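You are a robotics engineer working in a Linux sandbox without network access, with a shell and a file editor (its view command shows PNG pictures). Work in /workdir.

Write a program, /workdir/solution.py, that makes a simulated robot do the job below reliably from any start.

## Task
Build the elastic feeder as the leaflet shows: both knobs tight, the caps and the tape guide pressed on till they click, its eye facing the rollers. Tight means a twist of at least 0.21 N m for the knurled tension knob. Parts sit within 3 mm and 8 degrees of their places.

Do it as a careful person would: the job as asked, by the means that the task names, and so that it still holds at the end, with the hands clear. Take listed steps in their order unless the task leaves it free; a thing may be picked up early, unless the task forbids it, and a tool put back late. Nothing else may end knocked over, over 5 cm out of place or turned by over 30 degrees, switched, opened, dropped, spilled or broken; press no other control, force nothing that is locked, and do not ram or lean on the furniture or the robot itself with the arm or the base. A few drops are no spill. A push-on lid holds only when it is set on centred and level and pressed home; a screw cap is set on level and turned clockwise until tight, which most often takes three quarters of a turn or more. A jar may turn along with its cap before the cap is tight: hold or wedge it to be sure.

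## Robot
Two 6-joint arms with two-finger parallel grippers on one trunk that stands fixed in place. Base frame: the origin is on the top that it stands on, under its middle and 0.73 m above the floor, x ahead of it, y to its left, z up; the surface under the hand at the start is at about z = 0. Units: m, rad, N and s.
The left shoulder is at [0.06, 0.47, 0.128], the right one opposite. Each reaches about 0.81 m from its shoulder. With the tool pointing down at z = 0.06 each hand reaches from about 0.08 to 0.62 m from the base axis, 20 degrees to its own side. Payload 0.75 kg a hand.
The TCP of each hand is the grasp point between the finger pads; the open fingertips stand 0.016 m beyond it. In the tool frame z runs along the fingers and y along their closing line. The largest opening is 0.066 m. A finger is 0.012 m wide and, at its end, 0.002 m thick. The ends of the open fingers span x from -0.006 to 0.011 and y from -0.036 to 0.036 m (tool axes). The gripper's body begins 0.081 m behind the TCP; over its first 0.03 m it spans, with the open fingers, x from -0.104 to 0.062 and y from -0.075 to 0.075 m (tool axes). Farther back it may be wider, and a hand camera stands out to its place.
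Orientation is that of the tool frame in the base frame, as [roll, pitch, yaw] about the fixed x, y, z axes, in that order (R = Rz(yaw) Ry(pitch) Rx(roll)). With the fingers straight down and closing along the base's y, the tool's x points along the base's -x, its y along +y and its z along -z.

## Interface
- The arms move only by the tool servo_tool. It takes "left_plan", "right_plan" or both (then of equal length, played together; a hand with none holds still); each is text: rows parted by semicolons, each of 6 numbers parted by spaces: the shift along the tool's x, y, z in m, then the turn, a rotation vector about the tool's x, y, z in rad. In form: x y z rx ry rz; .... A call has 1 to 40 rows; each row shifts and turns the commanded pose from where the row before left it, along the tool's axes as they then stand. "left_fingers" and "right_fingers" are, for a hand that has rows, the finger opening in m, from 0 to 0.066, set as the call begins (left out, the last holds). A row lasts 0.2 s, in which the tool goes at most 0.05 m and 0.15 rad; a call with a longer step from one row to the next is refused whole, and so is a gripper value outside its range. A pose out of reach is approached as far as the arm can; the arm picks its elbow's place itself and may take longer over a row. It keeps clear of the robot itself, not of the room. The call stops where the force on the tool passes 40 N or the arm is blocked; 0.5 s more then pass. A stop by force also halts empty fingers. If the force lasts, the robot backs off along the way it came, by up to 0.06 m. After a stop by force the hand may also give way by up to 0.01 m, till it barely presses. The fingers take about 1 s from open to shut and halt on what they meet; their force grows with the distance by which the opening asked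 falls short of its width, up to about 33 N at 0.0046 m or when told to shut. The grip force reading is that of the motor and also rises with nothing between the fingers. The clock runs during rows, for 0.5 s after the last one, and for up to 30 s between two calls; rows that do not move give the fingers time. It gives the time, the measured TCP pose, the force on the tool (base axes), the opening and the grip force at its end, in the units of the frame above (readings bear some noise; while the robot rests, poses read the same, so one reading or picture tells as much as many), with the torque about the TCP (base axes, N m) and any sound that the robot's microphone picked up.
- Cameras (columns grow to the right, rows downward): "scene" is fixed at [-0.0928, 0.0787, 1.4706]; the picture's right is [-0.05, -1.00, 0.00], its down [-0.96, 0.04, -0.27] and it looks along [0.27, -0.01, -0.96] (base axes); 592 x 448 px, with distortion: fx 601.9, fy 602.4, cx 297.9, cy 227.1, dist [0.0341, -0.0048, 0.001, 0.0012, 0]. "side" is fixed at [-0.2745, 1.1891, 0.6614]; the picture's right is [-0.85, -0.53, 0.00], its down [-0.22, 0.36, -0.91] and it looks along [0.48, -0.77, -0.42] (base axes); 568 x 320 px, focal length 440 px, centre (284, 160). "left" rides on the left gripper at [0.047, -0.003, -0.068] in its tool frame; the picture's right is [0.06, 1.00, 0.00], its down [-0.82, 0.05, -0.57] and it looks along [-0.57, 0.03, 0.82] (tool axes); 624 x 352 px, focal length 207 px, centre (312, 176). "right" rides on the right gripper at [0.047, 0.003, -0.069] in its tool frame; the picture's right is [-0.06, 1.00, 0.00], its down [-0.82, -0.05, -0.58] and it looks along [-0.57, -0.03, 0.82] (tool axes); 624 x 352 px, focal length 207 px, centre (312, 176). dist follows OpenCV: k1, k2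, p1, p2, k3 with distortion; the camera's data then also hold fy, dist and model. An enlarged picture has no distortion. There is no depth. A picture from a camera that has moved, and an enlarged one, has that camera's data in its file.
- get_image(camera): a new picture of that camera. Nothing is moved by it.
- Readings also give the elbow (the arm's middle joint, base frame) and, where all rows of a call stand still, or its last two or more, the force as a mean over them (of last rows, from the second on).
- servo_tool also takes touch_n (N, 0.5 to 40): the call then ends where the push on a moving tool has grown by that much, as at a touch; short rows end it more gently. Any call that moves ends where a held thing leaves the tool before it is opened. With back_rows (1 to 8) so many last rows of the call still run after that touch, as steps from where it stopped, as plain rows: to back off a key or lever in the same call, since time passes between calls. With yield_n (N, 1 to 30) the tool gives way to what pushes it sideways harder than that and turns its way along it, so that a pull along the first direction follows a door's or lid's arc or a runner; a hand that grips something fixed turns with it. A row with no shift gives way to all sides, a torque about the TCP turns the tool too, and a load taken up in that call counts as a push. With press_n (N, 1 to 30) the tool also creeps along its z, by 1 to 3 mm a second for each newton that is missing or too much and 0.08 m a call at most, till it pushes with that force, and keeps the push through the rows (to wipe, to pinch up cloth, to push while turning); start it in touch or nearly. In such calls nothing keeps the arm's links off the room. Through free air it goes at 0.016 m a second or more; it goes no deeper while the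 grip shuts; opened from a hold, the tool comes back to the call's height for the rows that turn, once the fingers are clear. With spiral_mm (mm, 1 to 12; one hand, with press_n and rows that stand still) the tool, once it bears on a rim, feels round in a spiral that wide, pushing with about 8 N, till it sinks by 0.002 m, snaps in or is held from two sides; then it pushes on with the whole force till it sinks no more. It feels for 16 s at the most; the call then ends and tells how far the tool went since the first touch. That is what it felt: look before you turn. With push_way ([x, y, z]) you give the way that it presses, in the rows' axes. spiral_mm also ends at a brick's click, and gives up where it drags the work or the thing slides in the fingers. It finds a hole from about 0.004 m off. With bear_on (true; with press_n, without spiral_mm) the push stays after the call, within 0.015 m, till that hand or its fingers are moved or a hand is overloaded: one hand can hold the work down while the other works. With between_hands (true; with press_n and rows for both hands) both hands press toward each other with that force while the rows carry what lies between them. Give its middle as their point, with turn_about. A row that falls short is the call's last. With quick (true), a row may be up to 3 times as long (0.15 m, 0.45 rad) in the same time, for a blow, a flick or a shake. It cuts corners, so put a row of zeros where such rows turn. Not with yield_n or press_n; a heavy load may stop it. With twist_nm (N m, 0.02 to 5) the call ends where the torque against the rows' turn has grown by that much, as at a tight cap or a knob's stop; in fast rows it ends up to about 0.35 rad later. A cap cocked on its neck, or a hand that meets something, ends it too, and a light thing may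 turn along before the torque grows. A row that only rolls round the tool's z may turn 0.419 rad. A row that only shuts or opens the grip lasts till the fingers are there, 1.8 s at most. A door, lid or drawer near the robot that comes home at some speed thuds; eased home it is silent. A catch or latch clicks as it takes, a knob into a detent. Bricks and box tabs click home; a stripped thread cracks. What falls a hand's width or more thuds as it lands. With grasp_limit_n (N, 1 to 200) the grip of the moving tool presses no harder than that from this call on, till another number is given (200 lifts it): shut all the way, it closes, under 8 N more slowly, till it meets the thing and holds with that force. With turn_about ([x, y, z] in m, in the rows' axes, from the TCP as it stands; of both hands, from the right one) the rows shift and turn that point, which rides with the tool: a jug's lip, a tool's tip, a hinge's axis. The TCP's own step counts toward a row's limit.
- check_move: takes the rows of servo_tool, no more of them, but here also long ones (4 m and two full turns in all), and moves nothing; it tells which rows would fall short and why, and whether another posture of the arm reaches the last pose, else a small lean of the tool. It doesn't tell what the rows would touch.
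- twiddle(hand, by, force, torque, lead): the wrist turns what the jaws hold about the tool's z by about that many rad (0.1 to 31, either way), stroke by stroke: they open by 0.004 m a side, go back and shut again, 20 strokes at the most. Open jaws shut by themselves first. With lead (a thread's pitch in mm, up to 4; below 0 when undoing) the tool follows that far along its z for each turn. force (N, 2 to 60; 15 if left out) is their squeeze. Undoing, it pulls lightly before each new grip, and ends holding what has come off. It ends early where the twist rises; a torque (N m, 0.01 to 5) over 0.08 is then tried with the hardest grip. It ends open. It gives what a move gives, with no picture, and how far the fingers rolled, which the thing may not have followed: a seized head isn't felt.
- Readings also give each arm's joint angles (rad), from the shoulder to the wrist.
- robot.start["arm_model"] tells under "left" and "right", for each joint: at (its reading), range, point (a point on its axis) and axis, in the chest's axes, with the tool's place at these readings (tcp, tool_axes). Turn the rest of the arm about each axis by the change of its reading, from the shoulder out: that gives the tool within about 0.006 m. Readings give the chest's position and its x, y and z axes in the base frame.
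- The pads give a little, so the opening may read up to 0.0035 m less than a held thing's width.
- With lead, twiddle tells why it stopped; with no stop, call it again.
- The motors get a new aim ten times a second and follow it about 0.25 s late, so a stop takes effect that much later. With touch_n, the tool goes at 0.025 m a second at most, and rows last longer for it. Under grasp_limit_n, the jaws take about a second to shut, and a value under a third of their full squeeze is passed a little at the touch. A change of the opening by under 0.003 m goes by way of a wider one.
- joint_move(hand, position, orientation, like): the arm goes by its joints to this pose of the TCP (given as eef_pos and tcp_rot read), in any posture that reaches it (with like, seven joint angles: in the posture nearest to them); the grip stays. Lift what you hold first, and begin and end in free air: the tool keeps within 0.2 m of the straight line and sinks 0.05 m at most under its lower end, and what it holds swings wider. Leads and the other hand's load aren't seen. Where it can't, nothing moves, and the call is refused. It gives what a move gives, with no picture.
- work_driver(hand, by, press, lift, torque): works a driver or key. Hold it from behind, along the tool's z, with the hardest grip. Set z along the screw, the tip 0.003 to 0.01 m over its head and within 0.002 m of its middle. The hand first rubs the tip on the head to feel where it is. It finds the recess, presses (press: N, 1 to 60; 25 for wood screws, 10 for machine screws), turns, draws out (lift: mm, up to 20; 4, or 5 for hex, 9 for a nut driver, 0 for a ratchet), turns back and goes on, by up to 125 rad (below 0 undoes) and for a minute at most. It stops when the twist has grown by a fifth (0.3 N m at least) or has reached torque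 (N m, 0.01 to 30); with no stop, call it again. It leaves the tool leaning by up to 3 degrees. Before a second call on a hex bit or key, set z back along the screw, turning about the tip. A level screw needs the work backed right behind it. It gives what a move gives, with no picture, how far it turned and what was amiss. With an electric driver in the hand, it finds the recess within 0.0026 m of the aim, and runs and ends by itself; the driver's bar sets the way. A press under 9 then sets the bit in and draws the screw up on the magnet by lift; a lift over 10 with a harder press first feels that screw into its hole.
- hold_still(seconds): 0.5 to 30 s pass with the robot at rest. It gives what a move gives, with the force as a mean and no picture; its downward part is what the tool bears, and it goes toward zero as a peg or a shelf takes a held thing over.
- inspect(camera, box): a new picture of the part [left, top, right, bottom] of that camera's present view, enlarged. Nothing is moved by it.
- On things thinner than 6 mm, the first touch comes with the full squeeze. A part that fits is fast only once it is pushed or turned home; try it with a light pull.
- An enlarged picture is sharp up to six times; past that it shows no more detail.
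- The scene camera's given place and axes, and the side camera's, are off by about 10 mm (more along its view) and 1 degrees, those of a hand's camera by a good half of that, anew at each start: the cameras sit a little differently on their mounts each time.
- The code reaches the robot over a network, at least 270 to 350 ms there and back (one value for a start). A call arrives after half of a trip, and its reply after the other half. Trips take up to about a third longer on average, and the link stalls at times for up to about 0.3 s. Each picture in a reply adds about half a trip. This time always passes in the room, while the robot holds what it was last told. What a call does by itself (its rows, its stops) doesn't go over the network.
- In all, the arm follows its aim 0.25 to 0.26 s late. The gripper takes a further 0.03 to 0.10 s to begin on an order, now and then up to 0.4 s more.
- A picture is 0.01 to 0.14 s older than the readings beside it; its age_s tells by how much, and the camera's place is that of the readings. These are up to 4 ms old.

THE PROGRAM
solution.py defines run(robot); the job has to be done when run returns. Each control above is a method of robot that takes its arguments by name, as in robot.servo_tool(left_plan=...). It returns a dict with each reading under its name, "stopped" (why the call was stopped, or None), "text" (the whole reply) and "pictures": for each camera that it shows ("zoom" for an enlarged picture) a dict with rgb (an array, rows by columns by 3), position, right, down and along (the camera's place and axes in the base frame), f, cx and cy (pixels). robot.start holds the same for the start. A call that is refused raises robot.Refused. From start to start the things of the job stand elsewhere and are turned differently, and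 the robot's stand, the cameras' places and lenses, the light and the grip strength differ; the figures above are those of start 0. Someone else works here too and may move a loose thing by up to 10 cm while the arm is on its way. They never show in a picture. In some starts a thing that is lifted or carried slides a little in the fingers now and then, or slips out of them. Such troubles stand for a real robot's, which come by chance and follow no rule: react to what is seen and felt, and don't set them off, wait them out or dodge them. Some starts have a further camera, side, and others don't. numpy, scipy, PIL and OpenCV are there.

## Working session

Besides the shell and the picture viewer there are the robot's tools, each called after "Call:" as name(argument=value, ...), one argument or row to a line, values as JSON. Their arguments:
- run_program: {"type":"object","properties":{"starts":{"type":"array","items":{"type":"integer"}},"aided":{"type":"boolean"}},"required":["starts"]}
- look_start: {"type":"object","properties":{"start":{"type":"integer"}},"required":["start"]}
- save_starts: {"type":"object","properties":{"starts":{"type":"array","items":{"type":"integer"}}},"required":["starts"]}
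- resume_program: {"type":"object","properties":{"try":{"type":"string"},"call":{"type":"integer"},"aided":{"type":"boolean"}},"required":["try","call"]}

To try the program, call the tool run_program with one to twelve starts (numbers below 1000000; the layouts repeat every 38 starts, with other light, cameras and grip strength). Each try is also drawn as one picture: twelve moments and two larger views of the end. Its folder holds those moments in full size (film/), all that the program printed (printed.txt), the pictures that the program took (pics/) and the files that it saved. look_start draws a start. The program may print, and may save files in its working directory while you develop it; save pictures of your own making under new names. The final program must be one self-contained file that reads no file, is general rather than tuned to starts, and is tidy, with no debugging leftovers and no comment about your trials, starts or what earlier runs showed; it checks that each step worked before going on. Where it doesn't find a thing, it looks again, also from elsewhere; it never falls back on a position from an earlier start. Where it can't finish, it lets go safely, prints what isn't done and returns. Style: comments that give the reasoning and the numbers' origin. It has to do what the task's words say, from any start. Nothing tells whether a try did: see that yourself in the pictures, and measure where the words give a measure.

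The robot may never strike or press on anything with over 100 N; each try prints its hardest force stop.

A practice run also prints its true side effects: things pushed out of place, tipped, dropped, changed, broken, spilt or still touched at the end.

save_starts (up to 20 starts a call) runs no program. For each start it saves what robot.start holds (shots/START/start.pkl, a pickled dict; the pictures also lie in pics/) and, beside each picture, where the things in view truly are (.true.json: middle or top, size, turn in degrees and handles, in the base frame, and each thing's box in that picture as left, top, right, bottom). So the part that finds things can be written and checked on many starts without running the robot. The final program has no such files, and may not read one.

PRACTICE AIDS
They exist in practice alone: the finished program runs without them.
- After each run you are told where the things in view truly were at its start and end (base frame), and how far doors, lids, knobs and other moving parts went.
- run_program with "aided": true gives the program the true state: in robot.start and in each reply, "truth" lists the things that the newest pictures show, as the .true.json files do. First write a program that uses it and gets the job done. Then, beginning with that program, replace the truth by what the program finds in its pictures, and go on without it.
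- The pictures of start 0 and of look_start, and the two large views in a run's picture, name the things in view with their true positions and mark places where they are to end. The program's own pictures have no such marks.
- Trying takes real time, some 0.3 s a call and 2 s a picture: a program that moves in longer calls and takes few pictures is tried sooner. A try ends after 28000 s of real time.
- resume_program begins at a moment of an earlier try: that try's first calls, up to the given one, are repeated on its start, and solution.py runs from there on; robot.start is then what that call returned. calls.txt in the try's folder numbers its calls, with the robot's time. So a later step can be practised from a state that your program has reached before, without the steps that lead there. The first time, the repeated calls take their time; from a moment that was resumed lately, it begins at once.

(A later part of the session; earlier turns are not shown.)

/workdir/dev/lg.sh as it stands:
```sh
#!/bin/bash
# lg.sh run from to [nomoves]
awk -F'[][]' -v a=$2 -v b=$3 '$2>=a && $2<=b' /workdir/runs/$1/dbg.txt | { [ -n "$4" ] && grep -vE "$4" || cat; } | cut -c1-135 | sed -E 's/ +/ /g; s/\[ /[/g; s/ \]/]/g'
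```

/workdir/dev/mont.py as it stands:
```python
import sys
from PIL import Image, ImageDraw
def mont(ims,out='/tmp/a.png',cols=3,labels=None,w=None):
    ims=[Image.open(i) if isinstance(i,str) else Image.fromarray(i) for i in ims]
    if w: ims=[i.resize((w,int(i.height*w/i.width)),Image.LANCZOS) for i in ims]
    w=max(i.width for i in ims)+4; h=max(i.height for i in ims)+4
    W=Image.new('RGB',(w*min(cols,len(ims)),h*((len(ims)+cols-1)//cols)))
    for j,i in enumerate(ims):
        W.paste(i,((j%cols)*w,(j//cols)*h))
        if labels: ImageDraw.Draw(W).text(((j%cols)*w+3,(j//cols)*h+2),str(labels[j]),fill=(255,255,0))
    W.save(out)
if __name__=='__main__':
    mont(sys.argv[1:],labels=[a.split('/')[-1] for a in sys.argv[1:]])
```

```bash
cd /workdir/dev; ./lg.sh 038_start327 545 600 | cut -c1-200 | head -70; ls ../runs/038_start327/pics | sed -n '/^52[0-9]\|^53\|^54\|^55/p' | tr '\n' ' '
```

```text
[545] . l 4 [221. 181. 82.] err [-0.1 2.2 -10.5] F [-0. -0. -2.] w 65.8 t [-1. 0. -11. 5.] 
[545] == the white spool on the inner spindle left cost 1.3 direct [0.226 0.17] tilt 0.26 lean 0.0
[546] . l 9 [222. 165. 108.] err [0.2 0.5 -7.7] F [0. -1. -2.] w 65.8 t [-1. 0. -11. 5.] 
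[547] . l 0 [228. 168. 94.] err [0.3 0.2 -9.2] F [0. -1. 1.] w 65.8 t [-1. 0. -11. 5.] 
[550] leans spool [0.22, 0.41] [0.18 0.19 0.17 0.14 0.15 0.23 0.41 0.2 0.12 0.18 0.2 0.17 0.14 0.17 0.22 0.41 0.23 0.11]
[550] measure spool FAILED 0.41
[550] SETBACK the spool isn't where it was seen
[551] . l 5 [228. 169. 167.] err [1.1 1.8 -2.8] F [0. 0. -1.] w 65.8 t [-1. 0. -4. 5.] 
[552] . l 8 [169. 257. 231.] err [-2.4 1.7 -3.4] F [0. 0. -2.] w 65.8 t [-1. 0. -4. 5.] 
[553] . l 0 [177. 258. 219.] err [-0.6 0.9 -0.9] F [0. -0. 1.] w 65.8 t [-1. 0. -4. 5.] 
[555] . l 32 [123. 755. 315.] err [-2.3 -0.5 -3.2] F [1. 0. -1.] w 65.8 t [-1. 0. -3. 5.] 
[556] . l 0 [120. 758. 300.] err [-0.2 -1.8 -0.2] F [0. 0. 2.] w 65.8 t [-1. 0. -3. 5.] 
[557] . r 18 [116. -759. 316.] err [2.9 -1.5 -1.6] F [0. -1. -1.] w 66.0 t [1. 0. -3. 4.] 
[558] . r 0 [119. -760. 300.] err [-0.5 -0.2 0.2] F [-0. 0. 2.] w 66.0 t [1. 0. -3. 4.] 
[570] . l 39 [179. 144. 235.] err [-1.7 1. -0.6] F [1. 0. -2.] w 65.8 t [-1. 0. -3. 5.] 
[571] . l 0 [187. 145. 220.] err [0.1 1. -0.] F [2. -0. 0.] w 65.8 t [-1. 0. -3. 5.] 
[573] . l 15 [230. 371. 233.] err [-1.4 1.2 -1.4] F [1. -0. -3.] w 65.8 t [-1. 0. -3. 5.] 
[574] . l 0 [234. 375. 220.] err [-1.2 1.3 0.1] F [-0. 0. 1.] w 65.8 t [-1. 0. -3. 5.] 
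[576] . l 11 [323. 493. 319.] err [-4.1 -0.2 1.2] F [-0. 0. -1.] w 65.8 t [-1. 0. -3. 5.] 
[577] . l 0 [328. 501. 300.] err [-2.1 0.6 -0.3] F [0. -1. 1.] w 65.8 t [-1. 0. -3. 5.] 
[578] . r 39 [195. -145. 233.] err [2.7 1.5 -2.5] F [0. -0. -1.] w 66.0 t [1. 0. -3. 4.] 
[579] . r 0 [187. -143. 220.] err [0.7 0.4 -0.3] F [0. 0. 2.] w 66.0 t [1. 0. -3. 4.] 
[581] . r 22 [327. -505. 314.] err [0.9 0.2 -3.5] F [-0. 0. -2.] w 66.0 t [1. 0. -3. 4.] 
[582] . r 0 [330. -500. 300.] err [-0.5 -0.3 0.4] F [0. -0. 2.] w 66.0 t [1. 0. -3. 4.] 
[583] . l 21 [392. 155. 239.] err [0.8 1.9 -0.5] F [-1. -0. -2.] w 65.8 t [-1. 0. -3. 5.] 
[584] . l 0 [397. 158. 219.] err [0.1 1.3 -0.9] F [2. 0. 1.] w 65.8 t [-1. 0. -3. 5.] 
[586] . l 21 [325. 494. 318.] err [-1.8 0.1 0.6] F [-0. 0. -2.] w 65.8 t [-1. 0. -2. 5.] 
[587] . l 0 [328. 500. 301.] err [-1.9 -0. 0.8] F [-0. 1. 1.] w 65.8 t [-1. 0. -2. 5.] 
[588] . r 21 [400. -163. 240.] err [1. -1. -0.1] F [-1. -1. -2.] w 66.0 t [1. 0. -3. 4.] 
[589] . r 0 [398. -156. 219.] err [0.9 0.1 -1.3] F [0. -0. 2.] w 66.0 t [1. 0. -3. 4.] 
[591] . r 21 [325. -506. 313.] err [-0.2 -0.5 -3.9] F [1. 1. -1.] w 66.0 t [1. 0. -2. 4.] 
[592] . r 0 [330. -500. 301.] err [-0.5 0.4 0.9] F [1. -1. 2.] w 66.0 t [1. 0. -2. 4.] 
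[593] . l 14 [494. 329. 239.] err [-2.1 -0. -0.9] F [0. -1. -1.] w 65.8 t [-1. 0. -2. 5.] 
[594] . l 0 [499. 335. 219.] err [-0.6 0.9 -1.5] F [1. -0. 1.] w 65.8 t [-1. 0. -2. 5.] 
[596] . l 18 [288. 535. 234.] err [-2.5 -0. -0.] F [-0. 1. -2.] w 65.8 t [-1. 0. -1. 5.] 
[597] . l 0 [288. 540. 222.] err [-1.3 -0.4 1.6] F [-0. -0. 1.] w 65.8 t [-1. 0. -1. 5.] 
[599] . l 9 [325. 494. 316.] err [-1.7 0.8 -1.7] F [0. 0. -1.] w 65.8 t [-1. 0. -3. 5.] 
[600] . l 0 [328. 500. 300.] err [-1.6 0. 0.] F [1. 1. 1.] w 65.8 t [-1. 0. -3. 5.] 
525_left.json 525_left.png 528_left.json 528_left.png 529_zoom.json 529_zoom.png 530_zoom.json 530_zoom.png 533_zoom.json 533_zoom.png 536_zoom.json 536_zoom.png 541_zoom.json 541_zoom.png 542_left.json 542_left.png 545_zoom.json 545_zoom.png 546_left.json 546_left.png 548_zoom.json 548_zoom.png 549_left.json 549_left.png 558_left.json 558_left.png 559_zoom.json 559_zoom.png 
```

```bash
cd /workdir/dev; cat fv.py | head -60; cat ld.py | head -60
```

```text
# view fits: python fv.py run:call ...
from ld import *
G=src('a','b','c','d'); globals().update(G)
RC={}
def getrun(d):
    if d not in RC: RC[d]=Run(d)
    return RC[d]
def picture(r,n):
    p=Picture(r.data(n)); k=r.keep['pics'][n]; p.pose=k[0]; p.tool=k[3]; p.side=k[1]
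    if k[4] is not None: p.balance(k[4])
    return p
def overlay(p,shape,pose,col=(0,255,255),im=None):
    im=p.rgb.astype(np.uint8).copy() if im is None else im
    for u in p.pixels(apply(pose,shape.details(inverse(pose)[:3,3])[0])): cv2.circle(im,tuple(np.round(u*8).astype(int).tolist()),8,col,-1,cv2.LINE_AA,3)
    return im
if __name__=='__main__':
    ims=[];labs=[]
    for a in sys.argv[1:]:
        d,ns=a.split(':'); r=getrun(d)
        for n in map(int,ns.split(',')):
            p=picture(r,n); f=[f for f in r.keep['fits'] if f[2]==n]
            ims.append(overlay(p,SHAPES[f[0][1]],f[0][3]) if f else p.rgb.astype(np.uint8)); labs.append('%s:%d '%(d,n)+('%s %.2f %.2f'%(f[0][0],f[0][4],f[0][5]) if f else ''))
    mont(ims,cols=3 if len(ims)>4 else 2,labels=labs)
import sys,pickle,glob,os; sys.path.insert(0,'/workdir/dev'); sys.path.insert(0,'/workdir')
os.environ.setdefault("OPENBLAS_NUM_THREADS","1")
import numpy as np, cv2
cv2.setNumThreads(1)
import ctypes; _l=ctypes.CDLL("libc.so.6"); _l.mallopt(-3,1<<25); _l.mallopt(-1,1<<30)
from PIL import Image
from mont import mont
np.set_printoptions(precision=4,suppress=True,linewidth=200)
def src(*names):
    g={}
    exec(''.join(open(f).read() for f in sorted(glob.glob('/workdir/src/*.py')) if not names or os.path.basename(f)[0] in names),g); return g
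class Run:
    def __init__(s,d):
        s.d=d if os.path.isdir(d) else glob.glob('/workdir/runs/'+d)[0]; L=pickle.load(open(s.d+'/log.pkl','rb')); s.start,s.calls,s.keep=L['start'],L['calls'],L['keep']
        s.files={}
        fs=[f for f in sorted(glob.glob(s.d+'/pics/*.png'),key=lambda f:int(os.path.basename(f).split('_')[0])) if int(os.path.basename(f).split('_')[0])>0]
        idx=[i+1 for i,c in enumerate(s.calls) if isinstance(c[2],dict) and c[2].get('pictures')]
        fs=fs[len(fs)-len(idx):]
        s.files=dict(zip(idx,fs))
    def data(s,n):
        d=dict(list(s.calls[n-1][2]['pictures'].values())[0]); d['rgb']=np.array(Image.open(s.files[n]).convert('RGB')); return d
```

```bash
cd /workdir/dev; python fv.py 038_start327:525,528,529,537,538,550
```

```text
(no output)
```

View /tmp/a.png

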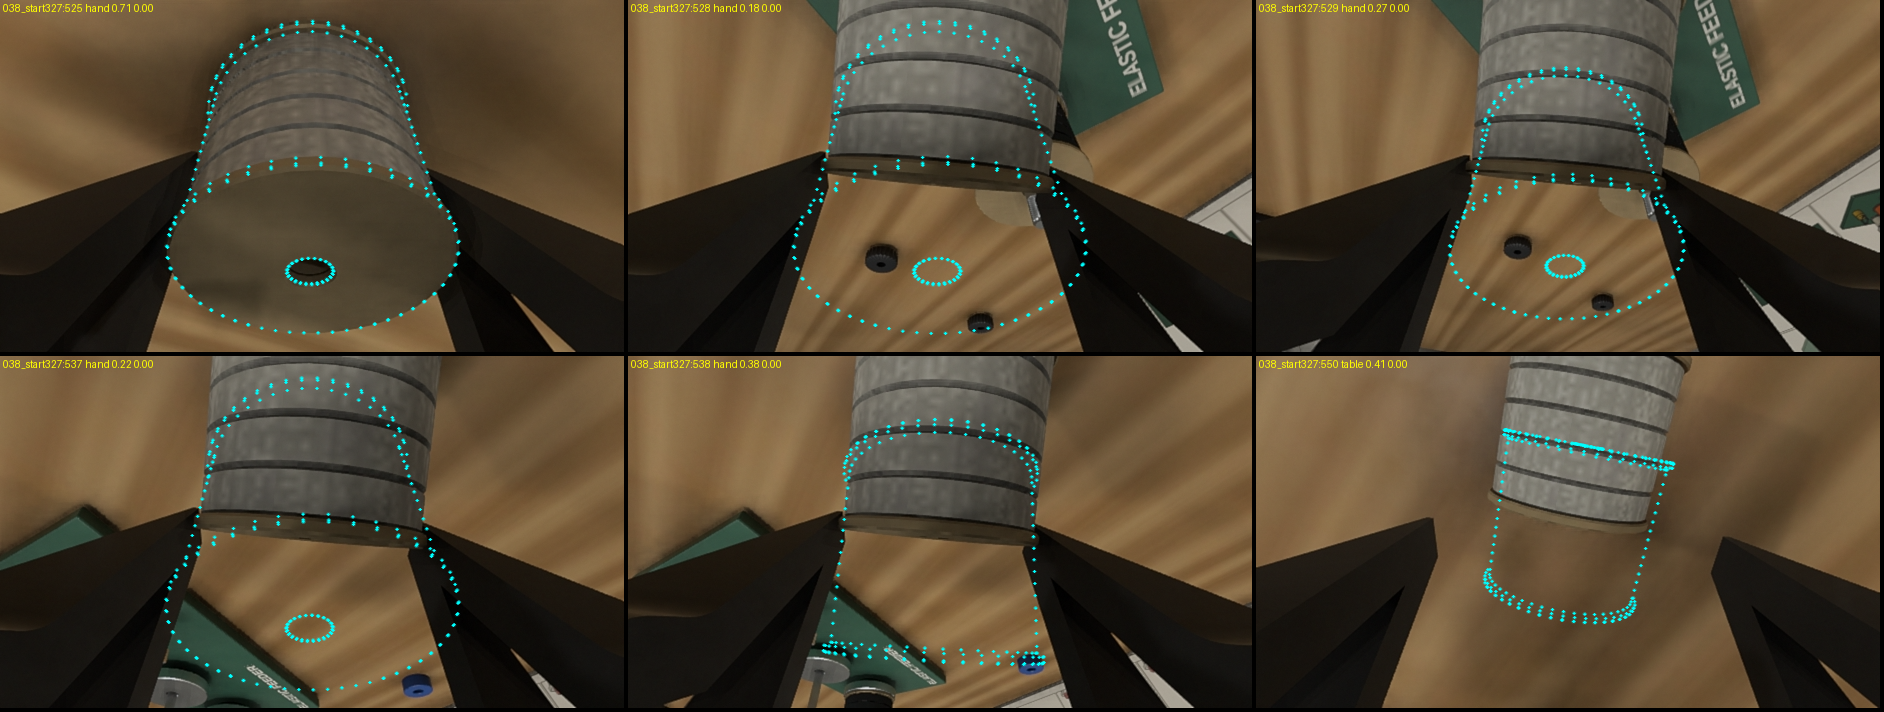

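```bash
cd /workdir; cat src/e_find.py
```

```text
# ---------------------------------------------------------------- finding things

# Where things may lie, as (x, y) from and to, and the cell of a view from above.
AREA, CELL = np.array([[0.0, -0.72], [0.74, 0.72]]), 2.5 * MM


def around(position, reach):
    return np.array([position[:2] - reach, position[:2] + reach])


def places_in(area, step):
    return np.stack(np.meshgrid(*[np.arange(a, b + step / 2, step) for a, b in area.T], [0.0]), -1).reshape(-1, 3)


def cells_shown(picture, area=AREA):
    """The grid of places on the table, within area, that covers this picture."""
    coarse = places_in(area, 0.02) + UP * 0.02
    local = apply(inverse(picture.pose), coarse)
    shown = coarse[picture.shows(picture.pixels(local), -20) & (local[:, 2] > 0.02)]
    if not len(shown):
        return None
    spans = [np.arange(a - 0.04, b + 0.04, CELL) for a, b in zip(shown.min(0)[:2], shown.max(0)[:2])]
    return np.stack(np.meshgrid(*spans, [0.0], indexing="ij"), -1)[:, :, 0]


def stands_out(layer, covers, yaws, reach):
    """For each cell: how much more of layer lies on a shape centred there than round it, and the best yaw."""
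    x, y = np.mgrid[-reach:reach + 1, -reach:reach + 1] * CELL
    scores = []
    for yaw in yaws:
        u, v = x * np.cos(yaw) + y * np.sin(yaw), y * np.cos(yaw) - x * np.sin(yaw)
        inside, beside = covers(u, v, -1 * MM), covers(u, v, 8 * MM) & ~covers(u, v, 2.5 * MM)
        scores.append(cv2.filter2D(layer, -1, inside / inside.sum() - beside / beside.sum(), borderType=cv2.BORDER_CONSTANT))
    return np.max(scores, 0), np.asarray(yaws)[np.argmax(scores, 0)]


def find_base(picture):
    """The base's place (x, y, yaw), as the green oblong of its size; its direction is still open."""
    cells = cells_shown(picture)
    layer = picture.sample(picture.project(cells + UP * BASE_TOP), picture.likeness("green"))
    score, yaw = stands_out(layer, lambda x, y, margin: (abs(x) < BASE_HALF[0] + margin) & (abs(y) < BASE_HALF[1] + margin),
                            np.arange(0, 180, 3) * DEG, 68)
    best = np.unravel_index(np.argmax(score), score.shape)
    return np.r_[cells[best][:2], yaw[best]] if score[best] > 0.45 else None


def lettering(picture, pose):
    """Above 0 if the base (pose in the camera) lies as thought, below if half a turn round: its name is at -x, -y."""
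    points = np.array([(x, y, BASE_TOP / MM) for y in (-55, -53, -51, -45, -43, -41) for x in range(-130, -36, 2)]) * MM
    verdict = 0
    for sign in (1, -1):
        at = seen_at(picture, pose[None], points * [sign, sign, 1])
        name, beside = picture.sample(at, picture.tint)[0, :, 2].reshape(2, -1)
        clear = picture.shows(at).reshape(2, -1).all(0) & (picture.sample(at, picture.likeness("green")).reshape(2, -1)[1] > 0.5)
        verdict += sign * np.clip(name - beside, -0.2, 0.5) @ clear / len(clear)
    return verdict


# The leaflet is an A3 card that leans back: how far its top is behind its lower edge, half its width, its height.
LEAFLET = np.array([0.153, 0.2125, 0.255])


def find_leaflet(pictures):
    """The frame at the middle of the leaflet's lower edge, from where card meets wood there and up its sides."""
    marks = [((0.03, across, 0.03), (-0.06, across, 0)) for across in np.linspace(-0.95, 0.95, 14)]
    marks += [((up, 0.97 * sign, up), (up, 1.04 * sign, up)) for up in np.linspace(0.03, 0.3, 6) for sign in (-1, 1)]
    card, beside = np.array(marks).transpose(1, 0, 2) * LEAFLET
    places = np.array([on_table(x, y, yaw) for x in np.arange(0.35, 0.7, 0.01) for y in np.arange(-0.36, 0.36, 0.01)
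                       for yaw in np.arange(-6, 7, 3) * DEG])
    score = 0
    for picture in pictures:
        poses = inverse(picture.pose) @ places
        score += (picture.sample(seen_at(picture, poses, card), picture.likeness("not wood"))
                  * picture.sample(seen_at(picture, poses, beside), picture.likeness("wood"))).mean(1)
    return places[np.argmax(score)] if score.max() > 0.6 else None


def on_top(picture, pose, radius):
    """Whether a circle round this place shows mostly wood or the base, unlike one beyond the table's edge."""
    at = picture.project(apply(pose, ring(radius, 0)[0]))[None]
    return sum(picture.sample(at, picture.likeness(colour)).mean() for colour in ("wood", "green")) > 0.55


def find_parts(picture, sought, level, area=AREA):
    """[(score, kind, shape, pose)] for whatever looks like one of the (kind, shape) sought; level(xy) is the height there."""
    cells, found = cells_shown(picture, area), []
    for kind, shape in sought if cells is not None else []:
        at = picture.project(cells + UP * shape.height)
        layer = picture.sample(at, picture.likeness(shape.colour))
        score, yaw = stands_out(layer, shape.covers, shape.yaws, 26 if kind == "bridge" else 15)
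        if kind == "spool":
            # Card is nearly the colour of the wood; the dark bore in its middle marks a spool better.
            light = picture.sample(at, picture.tint)[..., 2].copy()
            bore = cv2.blur(light, (9, 9)) - cv2.GaussianBlur(light, (0, 0), 0.8)
            score = np.minimum(bore, 1) * (cv2.blur(layer, (15, 15)) > 0.4)
        peaks = np.argwhere((score == cv2.dilate(score, np.ones((5, 5)))) & (score > 0.25))
        for i, j in sorted(peaks, key=lambda peak: -score[tuple(peak)])[:6]:
            guess = inverse(picture.pose) @ frame(cells[i, j] + UP * level(cells[i, j]), about_z(yaw[i, j]))
            pose, quality = max((best_pose(picture, shape, guess @ frame(turn=about_z(turn)), grid(10 * MM, 2 * MM), 2 * MM)
                                 for turn in (np.array([-3, 0, 3]) * DEG if kind == "bridge" else [0])), key=lambda fit: fit[1])
            pose, quality = best_pose(picture, shape, pose, grid(1.5 * MM, 0.75 * MM), 1.5 * MM)
            found.append((quality, kind, shape, picture.pose @ pose))
    return found
```

```bash
cd /workdir; cat src/f_table.py
```

```text
# ---------------------------------------------------------------- the job, as the leaflet gives it

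# The base's pins in its own frame, x toward the rollers: (x, y, radius, top) in mm, measured in close pictures.
PINS = {name: np.array(size) * MM for name, size in {
    "front pin": (64, -42, 3, 60.5), "middle pin": (64, 0, 3, 52.5), "back pin": (64, 42, 3, 60.5), "end pin": (120, 0, 3, 26),
    "outer spindle": (-98, 12, 4, 104.5), "inner spindle": (-18, 12, 4, 104.5)}.items()}
# At this height a spindle's thread ends on its thicker shank.
LEDGE = 89 * MM


class Step:
    """One part onto one pin. height: where its foot ends, in mm; the stack under it adds up to that."""

    def __init__(self, kind, pin, height, winding=None):
        self.kind, self.pin, self.winding = kind, pin, winding
        self.seat = frame((*PINS[pin][:2], height * MM))
        # Where the part first meets a pin: the bridge goes over the two taller ones first.
        self.entry = PINS["front pin" if kind == "bridge" else pin][3]
        # Where its foot comes to rest: a knob sinks only 3.2 mm, to the start of its thread.
        self.rest = self.entry - 3.2 * MM if kind == "knob" else height * MM
        self.clicks = kind in ("cap", "guide")

    def at(self, height):
        """The frame, on the base, of the part on its pin at this height."""
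        return frame((*self.seat[:2, 3], height))

    def __str__(self):
        return "the %s on the %s" % (" ".join(filter(None, [self.winding, self.kind])), self.pin)


STEPS = [Step("small roller", "front pin", 13), Step("large roller", "middle pin", 13), Step("small roller", "back pin", 13),
         Step("bridge", "middle pin", 43),
         Step("cap", "front pin", 52), Step("cap", "back pin", 52),
         Step("guide", "end pin", 13),
         Step("pad", "outer spindle", 13), Step("pad", "inner spindle", 13),
         Step("plate", "outer spindle", 21), Step("plate", "inner spindle", 21),
         Step("spool", "outer spindle", 30, "black"), Step("spool", "inner spindle", 30, "white"),
         Step("collar", "outer spindle", 82), Step("collar", "inner spindle", 82),
         Step("knob", "outer spindle", 94), Step("knob", "inner spindle", 94)]


class Part:
    def __init__(self, kind, shape, pose, score):
        self.kind, self.shape, self.pose, self.score = kind, shape, pose, score
        self.step = None  # set from the moment that it heads for its pin
        self.lean, self.doubtful = 0, True  # doubtful: it may have fallen since its last close look
        self.shades = []
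        self.crispness = 0.0  # of the last look at it in the hand
        self.presses_due = 3

    @property
    def position(self):
        return self.pose[:3, 3]

    @property
    def top(self):
        return 2 * self.shape.radius if self.lean == ON_SIDE else self.shape.top

    @property
    def winding(self):
        if not self.shades:
            return None
        return "black" if np.median(self.shades) < -0.9 else "white"

    def overlaps(self, other):
        for a, b in ((self, other), (other, self)):
            x, y, _ = apply(inverse(a.pose), b.position)
            if a.shape.covers(x, y, b.shape.radius - 4 * MM):
                return True
        return False

    def seen(self, picture, pose):
        """Takes over a sighting (its frame on the table, in the camera). Of upright parts, only two have a direction."""
        if self.kind == "guide" and not self.lean:
            pose = turn_to_eye(picture, pose, 90 * DEG)
        if self.kind == "spool":
            shade = winding_shade(picture, pose @ attitude(self.shape, self.lean))
            self.shades += [] if shade is None else [shade]
        pose, yaw = picture.pose @ pose, heading(self.pose[:, 0])
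        if self.lean == ON_SIDE:
            yaw = heading(pose[:, 0])
        elif self.kind in ORIENTED:
            # Half a turn changes nothing about them.
            yaw += wrap(2 * (heading(pose[:, 0]) - yaw)) / 2
        self.pose = frame((*pose[:2, 3], self.position[2]), about_z(yaw))

    def left_at(self, pose):
        """Notes how the part will come to rest when it is let go on the table in this pose."""
        self.lean, self.doubtful = min(self.shape.leans, key=lambda lean: abs(lean - np.arccos(np.clip(pose[2, 2], -1, 1)))), True
        self.pose = on_table(*apply(pose, UP * self.shape.height / 2)[:2], heading(pose[:, 2 if self.lean == ON_SIDE else 0]))


# ---------------------------------------------------------------- what stands in the way

class Relief:
    """The height of everything on the table, each thing widened by a margin."""
    CORNER, CELL = np.array([-0.3, -1.0]), 2 * MM

    def __init__(self, margin):
        self.margin, self.heights = margin, np.zeros((650, 1000), np.float32)

    def add_post(self, at, radius, top):
        middle = (np.asarray(at[:2]) - self.CORNER) / self.CELL
        radius = (radius + self.margin) / self.CELL
        low, high = np.maximum(middle - radius, 0).astype(int), np.maximum(middle + radius + 2, 0).astype(int)
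        window = self.heights[low[0]:high[0], low[1]:high[1]]
        i, j = np.indices(window.shape)
        np.maximum(window, top * (np.hypot(i + low[0] - middle[0], j + low[1] - middle[1]) <= radius), out=window)

    def add_block(self, pose, half, top):
        corners = apply(pose, np.array([[1, 1, 0], [1, -1, 0], [-1, -1, 0], [-1, 1, 0]]) * [*(half + self.margin), 0])
        layer = np.zeros_like(self.heights)
        cv2.fillConvexPoly(layer, np.round((corners[:, :2] - self.CORNER) / self.CELL)[:, ::-1].astype(np.int32), float(top))
        np.maximum(self.heights, layer, out=self.heights)

    def add_part(self, part, pose):
        if part.kind == "bridge":
            self.add_block(pose, part.shape.half, pose[2, 3] + part.top)
        else:
            # The guide's eye is wider than its body.
            radius = 13 * MM if part.kind == "guide" else part.shape.radius
            length = (part.shape.top - part.shape.height / 2) * (part.lean == ON_SIDE)
            self.add_post(pose[:3, 3], np.hypot(radius, length), pose[2, 3] + part.top)

    def cells(self, points):
        cells = np.round((points[:, :2] - self.CORNER) / self.CELL).astype(int)
        return tuple(np.clip(cells, 0, np.array(self.heights.shape) - 1).T)

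    def gaps(self, points):
        return points[:, 2] - self.heights[self.cells(points)]

    def headroom(self, points):
        """How far the lowest of these points is above what lies under it."""
        return self.gaps(points).min()

    def hides(self, point, eye):
        along = np.arange(0, min(0.6, np.linalg.norm(eye - point)), self.CELL)
        return self.headroom(point + unit(eye - point) * along[:, None]) < 0


def lattice(xs, ys, z):
    return np.array([(x, y, z) for x in xs for y in ys], float) * MM


# The gripper's underside in the tool frame: the body, the camera's housing, the bracket opposite, the wrist,
# and the flanks that come low when the hand leans.
BODY = np.vstack([lattice(np.linspace(-36, 36, 10), np.linspace(-75, 75, 19), -80),
                  lattice(np.linspace(38, 66, 5), np.linspace(-13, 13, 4), -61),
                  lattice(np.linspace(-106, -40, 9), np.linspace(-26, 26, 7), -85),
                  lattice(np.linspace(-115, 45, 9), np.linspace(-45, 45, 5), -150),
                  lattice(np.linspace(-50, 50, 5), np.linspace(-50, 50, 5), -220)]
                 + [lattice([-115], np.linspace(-26, 26, 5), z) for z in (-100, -115, -130)]
                 + [lattice([66], np.linspace(-20, 20, 4), z) for z in (-75, -90, -110, -130)]
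                 + [lattice([-36, 36], np.linspace(-75, 75, 10), z) for z in (-100, -120)])
# A finger's outer side: (z, from x, to x, thickness) in mm; it grows from the tip toward the body.
FINGER = [(16, -3, 8, 3), (8, -6, 11, 6), (0, -8, 13, 10), (-10, -11, 16, 14), (-20, -14, 19, 18),
          (-40, -22, 25, 26), (-60, -25, 25, 26)]


def hand_points(*openings):
    fingers = [lattice(np.linspace(x0, x1, 5), [sign * (opening / MM / 2 + y) for sign in (-1, 1) for y in (1, thick)], z)
               for z, x0, x1, thick in FINGER for opening in openings]
    return np.vstack([BODY] + fingers)


# The score from which a sighting counts. The guide's wire and the spools' wood-like card lower theirs.
SURE = {kind: {"guide": 0.5, "spool": 0.66}.get(kind, 0.76) for kind in SHAPES}
# The crispness from which a close look counts. The bridge's long straight sides fit half well in many places.
CRISP = {kind: 0.6 if kind == "bridge" else 0.33 for kind in SHAPES}


class Table:
    """What is known of the things on the table."""

    def __init__(self, calibration):
        self.calibration, self.leaflet = calibration, None
        self.loose, self.fitted = [], []
        self.refuted = []  # sightings that a close look didn't bear out
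        self.mishaps = []  # tool poses at which the present step has gone wrong

    def wanted(self, kind):
        return sum(step.kind == kind for step in STEPS) - sum(part.kind == kind for part in self.fitted)

    def missing(self):
        return [kind for kind in SHAPES if sum(part.kind == kind for part in self.loose) < self.wanted(kind)]

    def assign(self, part, step):
        """Counts a part as fitted in this step or, with no step, as not fitted after all."""
        part.step = step
        self.fitted = [other for other in self.fitted if other is not part] + ([part] if step else [])

    def refute(self, part):
        self.loose.remove(part)
        self.refuted.append(part)

    def level(self, position):
        """The height of what a part here stands on."""
        return BASE_TOP if (abs(apply(inverse(self.calibration.base), position)[:2]) < BASE_HALF).all() else 0.0

    def relief(self, margin, without=()):
        relief, base = Relief(margin), self.calibration.base
        relief.add_block(base, BASE_HALF, BASE_TOP)
        for x, y, radius, top in PINS.values():
            relief.add_post(apply(base, [x, y, 0]), radius, top)
        for part in self.loose + self.fitted:
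            if part not in without:
                relief.add_part(part, part.pose if part.step is None else base @ part.step.seat)
        # The robot's own pole and feet.
        relief.add_post((0.03, 0), 0.06, 0.04)
        relief.add_post((0.03, 0), 0.03, 1.0)
        for shoulder in SHOULDER.values():
            # The robot keeps its hands 0.1 m from a shoulder's axis.
            relief.add_post(shoulder, 0.1, 0.17)
        if self.leaflet is not None:
            # A stair over the sloping card, and the prop behind it.
            back, half, high = LEAFLET
            for share in np.arange(0, 1, 1 / 12):
                front = share * back
                relief.add_block(self.leaflet @ frame((0.15 + front / 2, 0, 0)), np.array([0.15 - front / 2, half + 5 * MM]),
                                 high * (share + 1 / 12))
        return relief

    def absorb(self, picture, area=AREA, lenience=0.0):
        """Brings the list of loose parts up to date with what this picture shows of the area.

        lenience lowers the score that a missing part needs: one that has fallen looks only roughly like its kind.
        """
        screen, eye = self.relief(1 * MM, self.loose), picture.pose[:3, 3]
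        sought, taken = [(kind, shape) for kind, shape in SHAPES.items() if self.wanted(kind)], []
        if self.fitted and "bridge" in self.missing() or any(part.shape is BRIDGE_ON_EDGE for part in self.loose):
            sought.append(("bridge", BRIDGE_ON_EDGE))
        for score, kind, shape, pose in sorted(find_parts(picture, sought, self.level, area), key=lambda found: -found[0]):
            new = Part(kind, shape, pose, score)
            refuted = sum(part.shape is shape and new.overlaps(part) and score < part.score + 0.08 for part in self.refuted)
            # Any pale rim looks a little like the bridge's narrow edge, so that has to show clearly.
            needed = 0.79 if shape is BRIDGE_ON_EDGE else max(SURE[kind] - lenience * (kind in self.missing()), 0.3)
            if score < needed or refuted > (lenience > 0) or screen.hides(apply(pose, UP * shape.height), eye) \
                    or any(new.overlaps(part) for part in taken):
                continue
            if score < SURE[kind] and not on_top(picture, pose, shape.radius + 0.015):
                continue
            # A far view can be off by more than a small part's size.
            rivals = [part for part in self.loose if new.overlaps(part)
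                      or part.kind == kind and part not in taken and np.linalg.norm(part.position - new.position) < 0.03]
            if any(part.shape is not shape and part.score - SURE[part.kind] > score - SURE[kind] + 0.05 for part in rivals):
                continue
            part = next((part for part in rivals if part.shape is shape), None)
            if part is None:
                part = Part(kind, shape, frame((0, 0, self.level(new.position))), score)
                #D dbg('new', kind, new.position[:2].round(3), round(score, 2), [p.kind for p in rivals])
            if not part.lean:
                part.seen(picture, inverse(picture.pose) @ pose)
            part.score = max(part.score, score)
            self.loose = [other for other in self.loose if other not in rivals] + [part]
            taken.append(part)
        # A part is gone where bare wood shows all over its place.
        within = [part for part in self.loose if (abs(part.position[:2] - area.mean(0)) < (area[1] - area[0]) / 2).all()]
        for part in [part for part in within if part not in taken and part.kind != "spool"]:
            at = picture.project(apply(part.pose, grid(part.shape.radius + 6 * MM, 2 * MM, [part.shape.height])))[None]
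            if picture.shows(at).all() and picture.sample(at, picture.likeness("wood")).mean() > 0.95:
                #D dbg('gone', part.kind, part.position[:2].round(3))
                self.loose.remove(part)
```

```bash
cd /workdir; cat src/d_shapes.py
```

```text
# ---------------------------------------------------------------- the parts' shapes

def ring(radius, height, count=48, at=(0, 0)):
    """Points round a level circle, with its directions and its outward sides."""
    angle = np.arange(count) * 2 * np.pi / count
    outward = np.stack([np.cos(angle), np.sin(angle), 0 * angle], 1)
    return outward * np.reshape(radius, (-1, 1)) + np.outer(height, UP) + [*at, 0], np.cross(UP, outward), outward


def line(start, end, outward, count):
    start, end = np.asarray(start, float), np.asarray(end, float)
    points = start + (end - start) * (np.arange(count)[:, None] + 0.5) / count
    return points, np.tile(unit(end - start), (count, 1)), np.tile(outward, (count, 1))


def joined(edges):
    return [np.vstack(column) for column in zip(*edges)]


def upright_sides(profile, eye):
    """The two lines along which the eye sees past each longer upright stretch of a turned part's side."""
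    edges = []
    for (radius, low), (_, high) in zip(profile, profile[1:]):
        for sign in (-1, 1) if high - low > 5 * MM and np.hypot(*eye[:2]) > 1.1 * radius else ():
            side = about_z(heading(eye) + sign * np.arccos(radius / np.hypot(*eye[:2])))[:, 0]
            edges.append(line(side * radius + UP * low, side * radius + UP * high, side, int((high - low) / (3 * MM))))
    return edges


# How far the axis of a part that has fallen leans from upright.
ON_SIDE, ON_HEAD = np.pi / 2, np.pi


def attitude(shape, lean):
    """The frame of a part that rests with this lean, in the frame on the table under its middle; its top leans toward x."""
    turn = about_y(lean)
    return frame(UP * (shape.radius if lean == ON_SIDE else shape.height / 2) - turn @ UP * shape.height / 2, turn)


def hull(shape):
    return np.vstack([shape.foot, shape.foot + UP * shape.top])


class Round:
    """A turned part. Its frame is at the middle of its foot, z along its axis.

    profile: its corners (radius, height) in mm, from the foot up the side and in across the top to the bore or axis.
    underside: those that only show from below. leans: the ways in which it can rest that can be told apart.
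    """
    yaws = [0.0]

    def __init__(self, colour, profile, underside=(), leans=(0, ON_SIDE)):
        self.colour, self.profile, self.leans = colour, np.array(profile) * MM, leans
        self.underside = np.array(underside or [(profile[-1][0], 0)]) * MM
        self.radius, self.height = self.profile.max(0)
        self.top, self.hole, self.rim = self.height, self.profile[-1, 0], self.profile[np.argmax(self.profile[:, 1]), 0]
        self.face = joined([ring(self.hole + (self.rim - self.hole) * share, self.height, 12) for share in (0.35, 0.75)])[0]
        self.bores, self.foot = np.array([[0, 0, self.height]]), ring(self.radius, 0, 24)[0]
        # The cross-section in cells of 0.1 mm, a little shrunk, tells which edges the part itself hides.
        section = np.zeros((800, 800), np.uint8)
        cv2.fillPoly(section, [np.round(np.vstack([self.profile, [self.hole, 0]]) / (0.1 * MM)).astype(np.int32)], 1)
        self.solid = cv2.erode(section, np.ones((3, 3), np.uint8)) > 0

    def covers(self, x, y, margin):
        return np.hypot(x, y) < self.radius + margin

    def unhidden(self, edges, eye):
        points = edges[0]
        rays = points[:, None] + unit(eye - points)[:, None] * np.geomspace(0.3 * MM, 0.06, 24)[:, None]
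        cells = np.clip(np.array([rays[..., 2], np.hypot(rays[..., 0], rays[..., 1])]) / (0.1 * MM), 0, 799).round().astype(int)
        return [column[~(self.solid[tuple(cells)] & (rays[..., 2] > 0)).any(1)] for column in edges]

    def silhouette(self, eye):
        return joined([ring(*limb(self.profile, ring(1, 0)[2] @ eye, eye[2]))] + upright_sides(self.profile, eye))

    def outline(self, eye):
        """The edges that show from afar: the silhouette, the near rim of the top, and the bore."""
        rim = ring(self.rim, self.height)
        edges = [self.silhouette(eye), [column[rim[2] @ eye > self.radius] for column in rim]]
        return joined(edges + ([ring(*self.profile[-1], 20)] if self.hole else []))

    def details(self, eye):
        """All the edges that show close up."""
        corners = np.vstack([self.profile, self.underside]) if eye[2] < 0 else self.profile
        rings = [ring(radius, height, 48 if radius > 6 * MM else 24) for radius, height in corners if radius]
        return self.unhidden(joined(rings + upright_sides(self.profile, eye)), eye)


class Guide(Round):
    """The tape guide: a round body and, along its y, an eye of wire."""

    def __init__(self):
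        super().__init__("yellow", [(9, 0), (9, 15.5), (9, 21.5), (7, 24.2), (0, 24.2)], [(3.5, 0)])
        self.top = 44.5 * MM
        # The wire hides the middle of the top, so the colour is taken at the shoulder.
        self.face = ring(7.5 * MM, 22 * MM, 16)[0]

    @staticmethod
    def wire(eye):
        edges = []
        # The eye's four straight stretches in mm: its top, its bottom and its two sides.
        for ends in (((0, -7, 42.6), (0, 7, 42.6)), ((0, -7, 25.2), (0, 7, 25.2)),
                     ((0, 11, 29), (0, 11, 39)), ((0, -11, 29), (0, -11, 39))):
            points, along, _ = line(*np.array(ends) * MM, UP, 10)
            side = unit(np.cross(along, points - eye))
            edges += [(points + side * sign * 1.2 * MM, along, side * sign) for sign in (-1, 1)]
        return joined(edges)


class Bridge:
    """The bar over the rollers, 112 mm long; it lies along its y. Its sides mirror the table, so only its top is used.

    Its width and height, and the places of the holes in its top, are in mm.
    """
    colour, yaws, leans = "metal", np.arange(0, 180, 6) * DEG, (0,)

    def __init__(self, width, height, holes=()):
        self.half, self.radius, self.height, self.top = np.array([width / 2, 56]) * MM, width / 2 * MM, height * MM, height * MM
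        self.hole, self.bores = 3.5 * MM * bool(holes), np.array([(0, y, height) for y in holes]) * MM
        self.face = np.array([(x * width, y, height) for x in (-0.32, 0.32) for y in np.linspace(-52, 52, 12)]) * MM
        self.foot = np.array([(x * width, y, 0) for x in (-0.5, 0, 0.5) for y in np.linspace(-56, 56, 15)]) * MM

    def covers(self, x, y, margin):
        return (abs(x) < self.half[0] + margin) & (abs(y) < self.half[1] + margin)

    def silhouette(self, eye):
        x, y, z = *(self.half - 0.4 * MM), self.height - 0.2 * MM
        return joined([line((sign * x, 0.003 - y, z), (sign * x, y - 0.003, z), (sign, 0, 0), 28) for sign in (-1, 1)]
                      + [line((0.003 - x, sign * y, z), (x - 0.003, sign * y, z), (0, sign, 0), 10) for sign in (-1, 1)])

    def outline(self, eye):
        return joined([self.silhouette(eye)] + [ring(self.hole, self.height - 0.6 * MM, 20, bore[:2]) for bore in self.bores])

    details = outline


def washer(radius, height, hole, bevel=0.6):
    return [(radius - bevel, 0), (radius, bevel), (radius, height - bevel), (radius - bevel, height),
            (hole + bevel, height), (hole, height - bevel)]


def reel(radius, height, hole, waist, flange, bevel=0.6):
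    """A washer with a narrower waist between two flanges."""
    corners = washer(radius, height, hole, bevel)
    groove = [(radius, flange), (waist, flange + 0.8), (waist, height - flange - 0.8), (radius, height - flange)]
    return corners[:2] + groove + corners[2:]


# Sizes as measured in enlarged pictures from the hands.
SHAPES = {
    "small roller": Round("white", reel(12, 30, 3.5, 10.8, 3)),
    "large roller": Round("orange", reel(16, 30, 3.5, 14.8, 3)),
    "bridge": Bridge(22, 9, (-42, 0, 42)),
    "cap": Round("red", [(8, 0), (8, 13), (5, 17), (0, 17)], [(3.5, 0)], (0, ON_SIDE, ON_HEAD)),
    "guide": Guide(),
    "pad": Round("red", washer(16, 8, 4.5)),
    "plate": Round("metal", washer(29, 9, 4.5)),
    "spool": Round("card", reel(28, 51.2, 4.5, 26.5, 1.5, 0.2)),
    "collar": Round("blue", washer(13, 12, 4.5)),
    "knob": Round("black", [(14.9, 3.7), (14.55, 15), (4.4, 15)], [(9, 3.7), (9, 0), (4.4, 0)], (0, ON_SIDE, ON_HEAD)),
}
BRIDGE_ON_EDGE = Bridge(9, 22)  # as it may land when it is dropped
ORIENTED = ("bridge", "guide")  # all other parts are the same however they are turned


# ---------------------------------------------------------------- a shape in a picture

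def seen_at(picture, poses, points):
    """Pixels of the same points for many poses of their thing in the camera."""
    return picture.pixels(points @ poses[:, :3, :3].transpose(0, 2, 1) + poses[:, None, :3, 3])


def edge_match(picture, poses, edges, coarse):
    """For each pose, 0 to 1: how well these edges lie on changes of colour, give or take coarse."""
    points, _, outward = edges
    pixel = poses[0, 2, 3] / picture.focal[0]
    gap = max(0.6 * coarse, 1.1 * pixel)
    image = picture.smoothed(gap / pixel / 2)
    inner, outer = (seen_at(picture, poses, points + outward * sign * gap) for sign in (-1, 1))
    change = np.linalg.norm(picture.sample(outer, image) - picture.sample(inner, image), axis=-1)
    return (change / (change + 1.5) * picture.shows(inner, 1) * picture.shows(outer, 1)).mean(1)


def best_pose(picture, shape, guess, shifts, coarse):
    """Of the guess (thing in camera) with these shifts, the pose where outline and colours fit best, and its score."""
    poses = np.tile(guess, (len(shifts), 1, 1))
    poses[:, :3, 3] += shifts @ guess[:3, :3].T
    eye, colour = inverse(guess)[:3, 3], picture.likeness(shape.colour)
    points, _, outward = shape.silhouette(eye)
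    score = edge_match(picture, poses, shape.outline(eye), coarse)
    face = seen_at(picture, poses, shape.face)
    score += picture.sample(face, colour).mean(1)
    # The colour should end at the silhouette. Card is so like the wood that for it the bore counts more.
    beside = picture.sample(seen_at(picture, poses, points + outward * 3.5 * MM), colour).mean(1)
    score -= beside * (0.3 if shape.colour == "card" else 1)
    if shape.hole and shape.colour != "black":
        # A bore looks unlike the top round it.
        top, bore = (picture.sample(at, picture.tint).mean(1) for at in (face, seen_at(picture, poses, shape.bores)))
        score -= (0.8 if shape.colour == "card" else 0.4) * np.clip(1 - np.linalg.norm(top - bore, axis=1) / 0.35, 0, 1)
    return poses[np.argmax(score)], score.max() / 2


def steps_of(*spans):
    """All steps small(six) made of these six spans' values."""
    return np.stack(np.meshgrid(*spans, indexing="ij"), -1).reshape(-1, 6).astype(float)


def span(reach, step):
    return np.arange(-round(reach / step), round(reach / step) + 1) * step


def grid(reach, step, heights=(0,)):
    return steps_of(span(reach, step), span(reach, step), heights, 0, 0, 0)[:, :3]


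def stepped(pose, steps):
    """The pose after each of many steps small(six)."""
    poses = np.tile(np.eye(4), (len(steps), 1, 1))
    poses[:, :3, 3], poses[:, :3, :3] = steps[:, :3], Rotation.from_rotvec(steps[:, 3:]).as_matrix()
    return pose @ poses


def crispness(picture, poses, edges, blur):
    """For each pose, 0 to 1: how well these edges lie on changes of colour that run their way, give or take blur."""
    middle = poses[len(poses) // 2]
    changes = picture.changes(max(1.0, blur * picture.focal[0] / middle[2, 3]))
    x, y = edge_normals(picture, middle, *edges)[1].T
    at = seen_at(picture, poses, edges[0])
    xx, xy, yy = np.moveaxis(picture.sample(at, changes), -1, 0)
    across = np.maximum(xx * x * x + 2 * xy * x * y + yy * y * y, 0)
    change = np.maximum(np.sqrt(across) - 1.5 * np.sqrt(np.maximum(xx + yy - across, 0)), 0)
    return (change / (change + 0.4)).sum(1) / np.maximum(picture.shows(at).sum(1), 0.7 * len(x))


def fit_shape(picture, shape, expected, steps, spread, pivot=np.eye(4)):
    """The pose (thing in camera) near the expected one whose edges fit best, and its crispness.

    Poses are steps small(six) about pivot, a frame on the thing. The best few of the given steps are each refined
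    by drawing others round them, again and again like the best of the last draw. A step beyond its likely spread
    costs a little score: one picture tells depth and lean poorly, so these stay unless the edges insist.
    """
    def poses(six):
        return stepped(expected @ pivot, six) @ inverse(pivot)

    def merit(six, edges, blur):
        return crispness(picture, poses(six), edges, blur) - 0.015 * np.log1p((six / spread) ** 2).sum(1)

    random, fits, spread = np.random.default_rng(0), [], np.maximum(spread, 1e-6)
    scores = merit(steps, shape.details(inverse(expected)[:3, 3]), 0.6 * MM)
    while len(fits) < 3 and scores.max() > 0:
        first = steps[np.argmax(scores)]
        scores[np.linalg.norm((poses(steps) - poses(first[None]))[:, :2, 3], axis=1) < 1.6 * MM] = 0
        edges = shape.details(inverse(poses(first[None])[0])[:3, 3])
        best = first + random.normal(size=(25, 6)) * np.minimum(spread, [0.7 * MM] * 3 + [0.02] * 3)
        for blur in np.array([0.5, 0.5, 0.3, 0.3, 0.3, 0.15, 0.15, 0.15, 0.15]) * MM:
            draws = best.mean(0) + random.normal(size=(150, 25)) @ (best - best.mean(0)) / 4.5
            best = draws[np.argsort(-merit(draws, edges, blur))[:25]]
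        step = best.mean(0)[None]
        fits.append((merit(step, edges, blur)[0], poses(step)[0], crispness(picture, poses(step), edges, blur)[0]))
    _, pose, score = max(fits, key=lambda fit: fit[0], default=(0, expected, 0.0))
    # One hole further on, the bridge's sides and two of its holes still fit; that mustn't be the better fit.
    for bore in shape.bores[::2] if isinstance(shape, Bridge) else []:
        other = pose @ frame(bore * [1, 1, 0])
        if crispness(picture, other[None], shape.details(inverse(other)[:3, 3]), 0.15 * MM)[0] > score + 0.03:
            return pose, 0.0
    return pose, score


def fit_resting(picture, shape, place, lean, slack):
    """The crispness and the frame on the table (in the camera) of a part that rests with this lean near place."""
    turns = lean == ON_SIDE or isinstance(shape, Bridge)
    steps = steps_of(span(slack, MM), span(slack, MM), 0, 0, 0, span(6 * DEG * turns, 6 * DEG if lean else 1 * DEG))
    pivot = inverse(attitude(shape, lean))
    pose, score = fit_shape(picture, shape, inverse(picture.pose) @ place @ inverse(pivot), steps,
                            [0.02, 0.02, 0.8 * MM, 0.002, 0.002, 0.2 * turns], pivot)
    return score, pose @ pivot


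def turn_to_eye(picture, pose, span):
    """The guide's pose (in the camera), turned about its axis by at most span so that its y lies along the eye."""
    poses = np.array([pose @ frame(turn=about_z(yaw)) for yaw in np.arange(-span, span, 1.5 * DEG)])
    return poses[np.argmax([edge_match(picture, T[None], Guide.wire(inverse(T)[:3, 3]), 0.8 * MM)[0] for T in poses])]


def winding_shade(picture, pose):
    """How bright a spool's winding is (about -1.4 black, -0.25 white), or None where its flange hides it."""
    eye, shape = inverse(pose)[:3, 3], SHAPES["spool"]
    if np.hypot(*eye[:2]) < shape.radius + 0.1 * eye[2]:
        return None
    points = np.array([about_z(heading(eye) + a)[:, 0] * 26 * MM + UP * z for a in (-0.2, 0, 0.2) for z in (0.014, 0.02, 0.026)])
    at = seen_at(picture, pose[None], points)
    return float(np.median(picture.sample(at, picture.tint)[..., 2])) if picture.shows(at).all() else None
```

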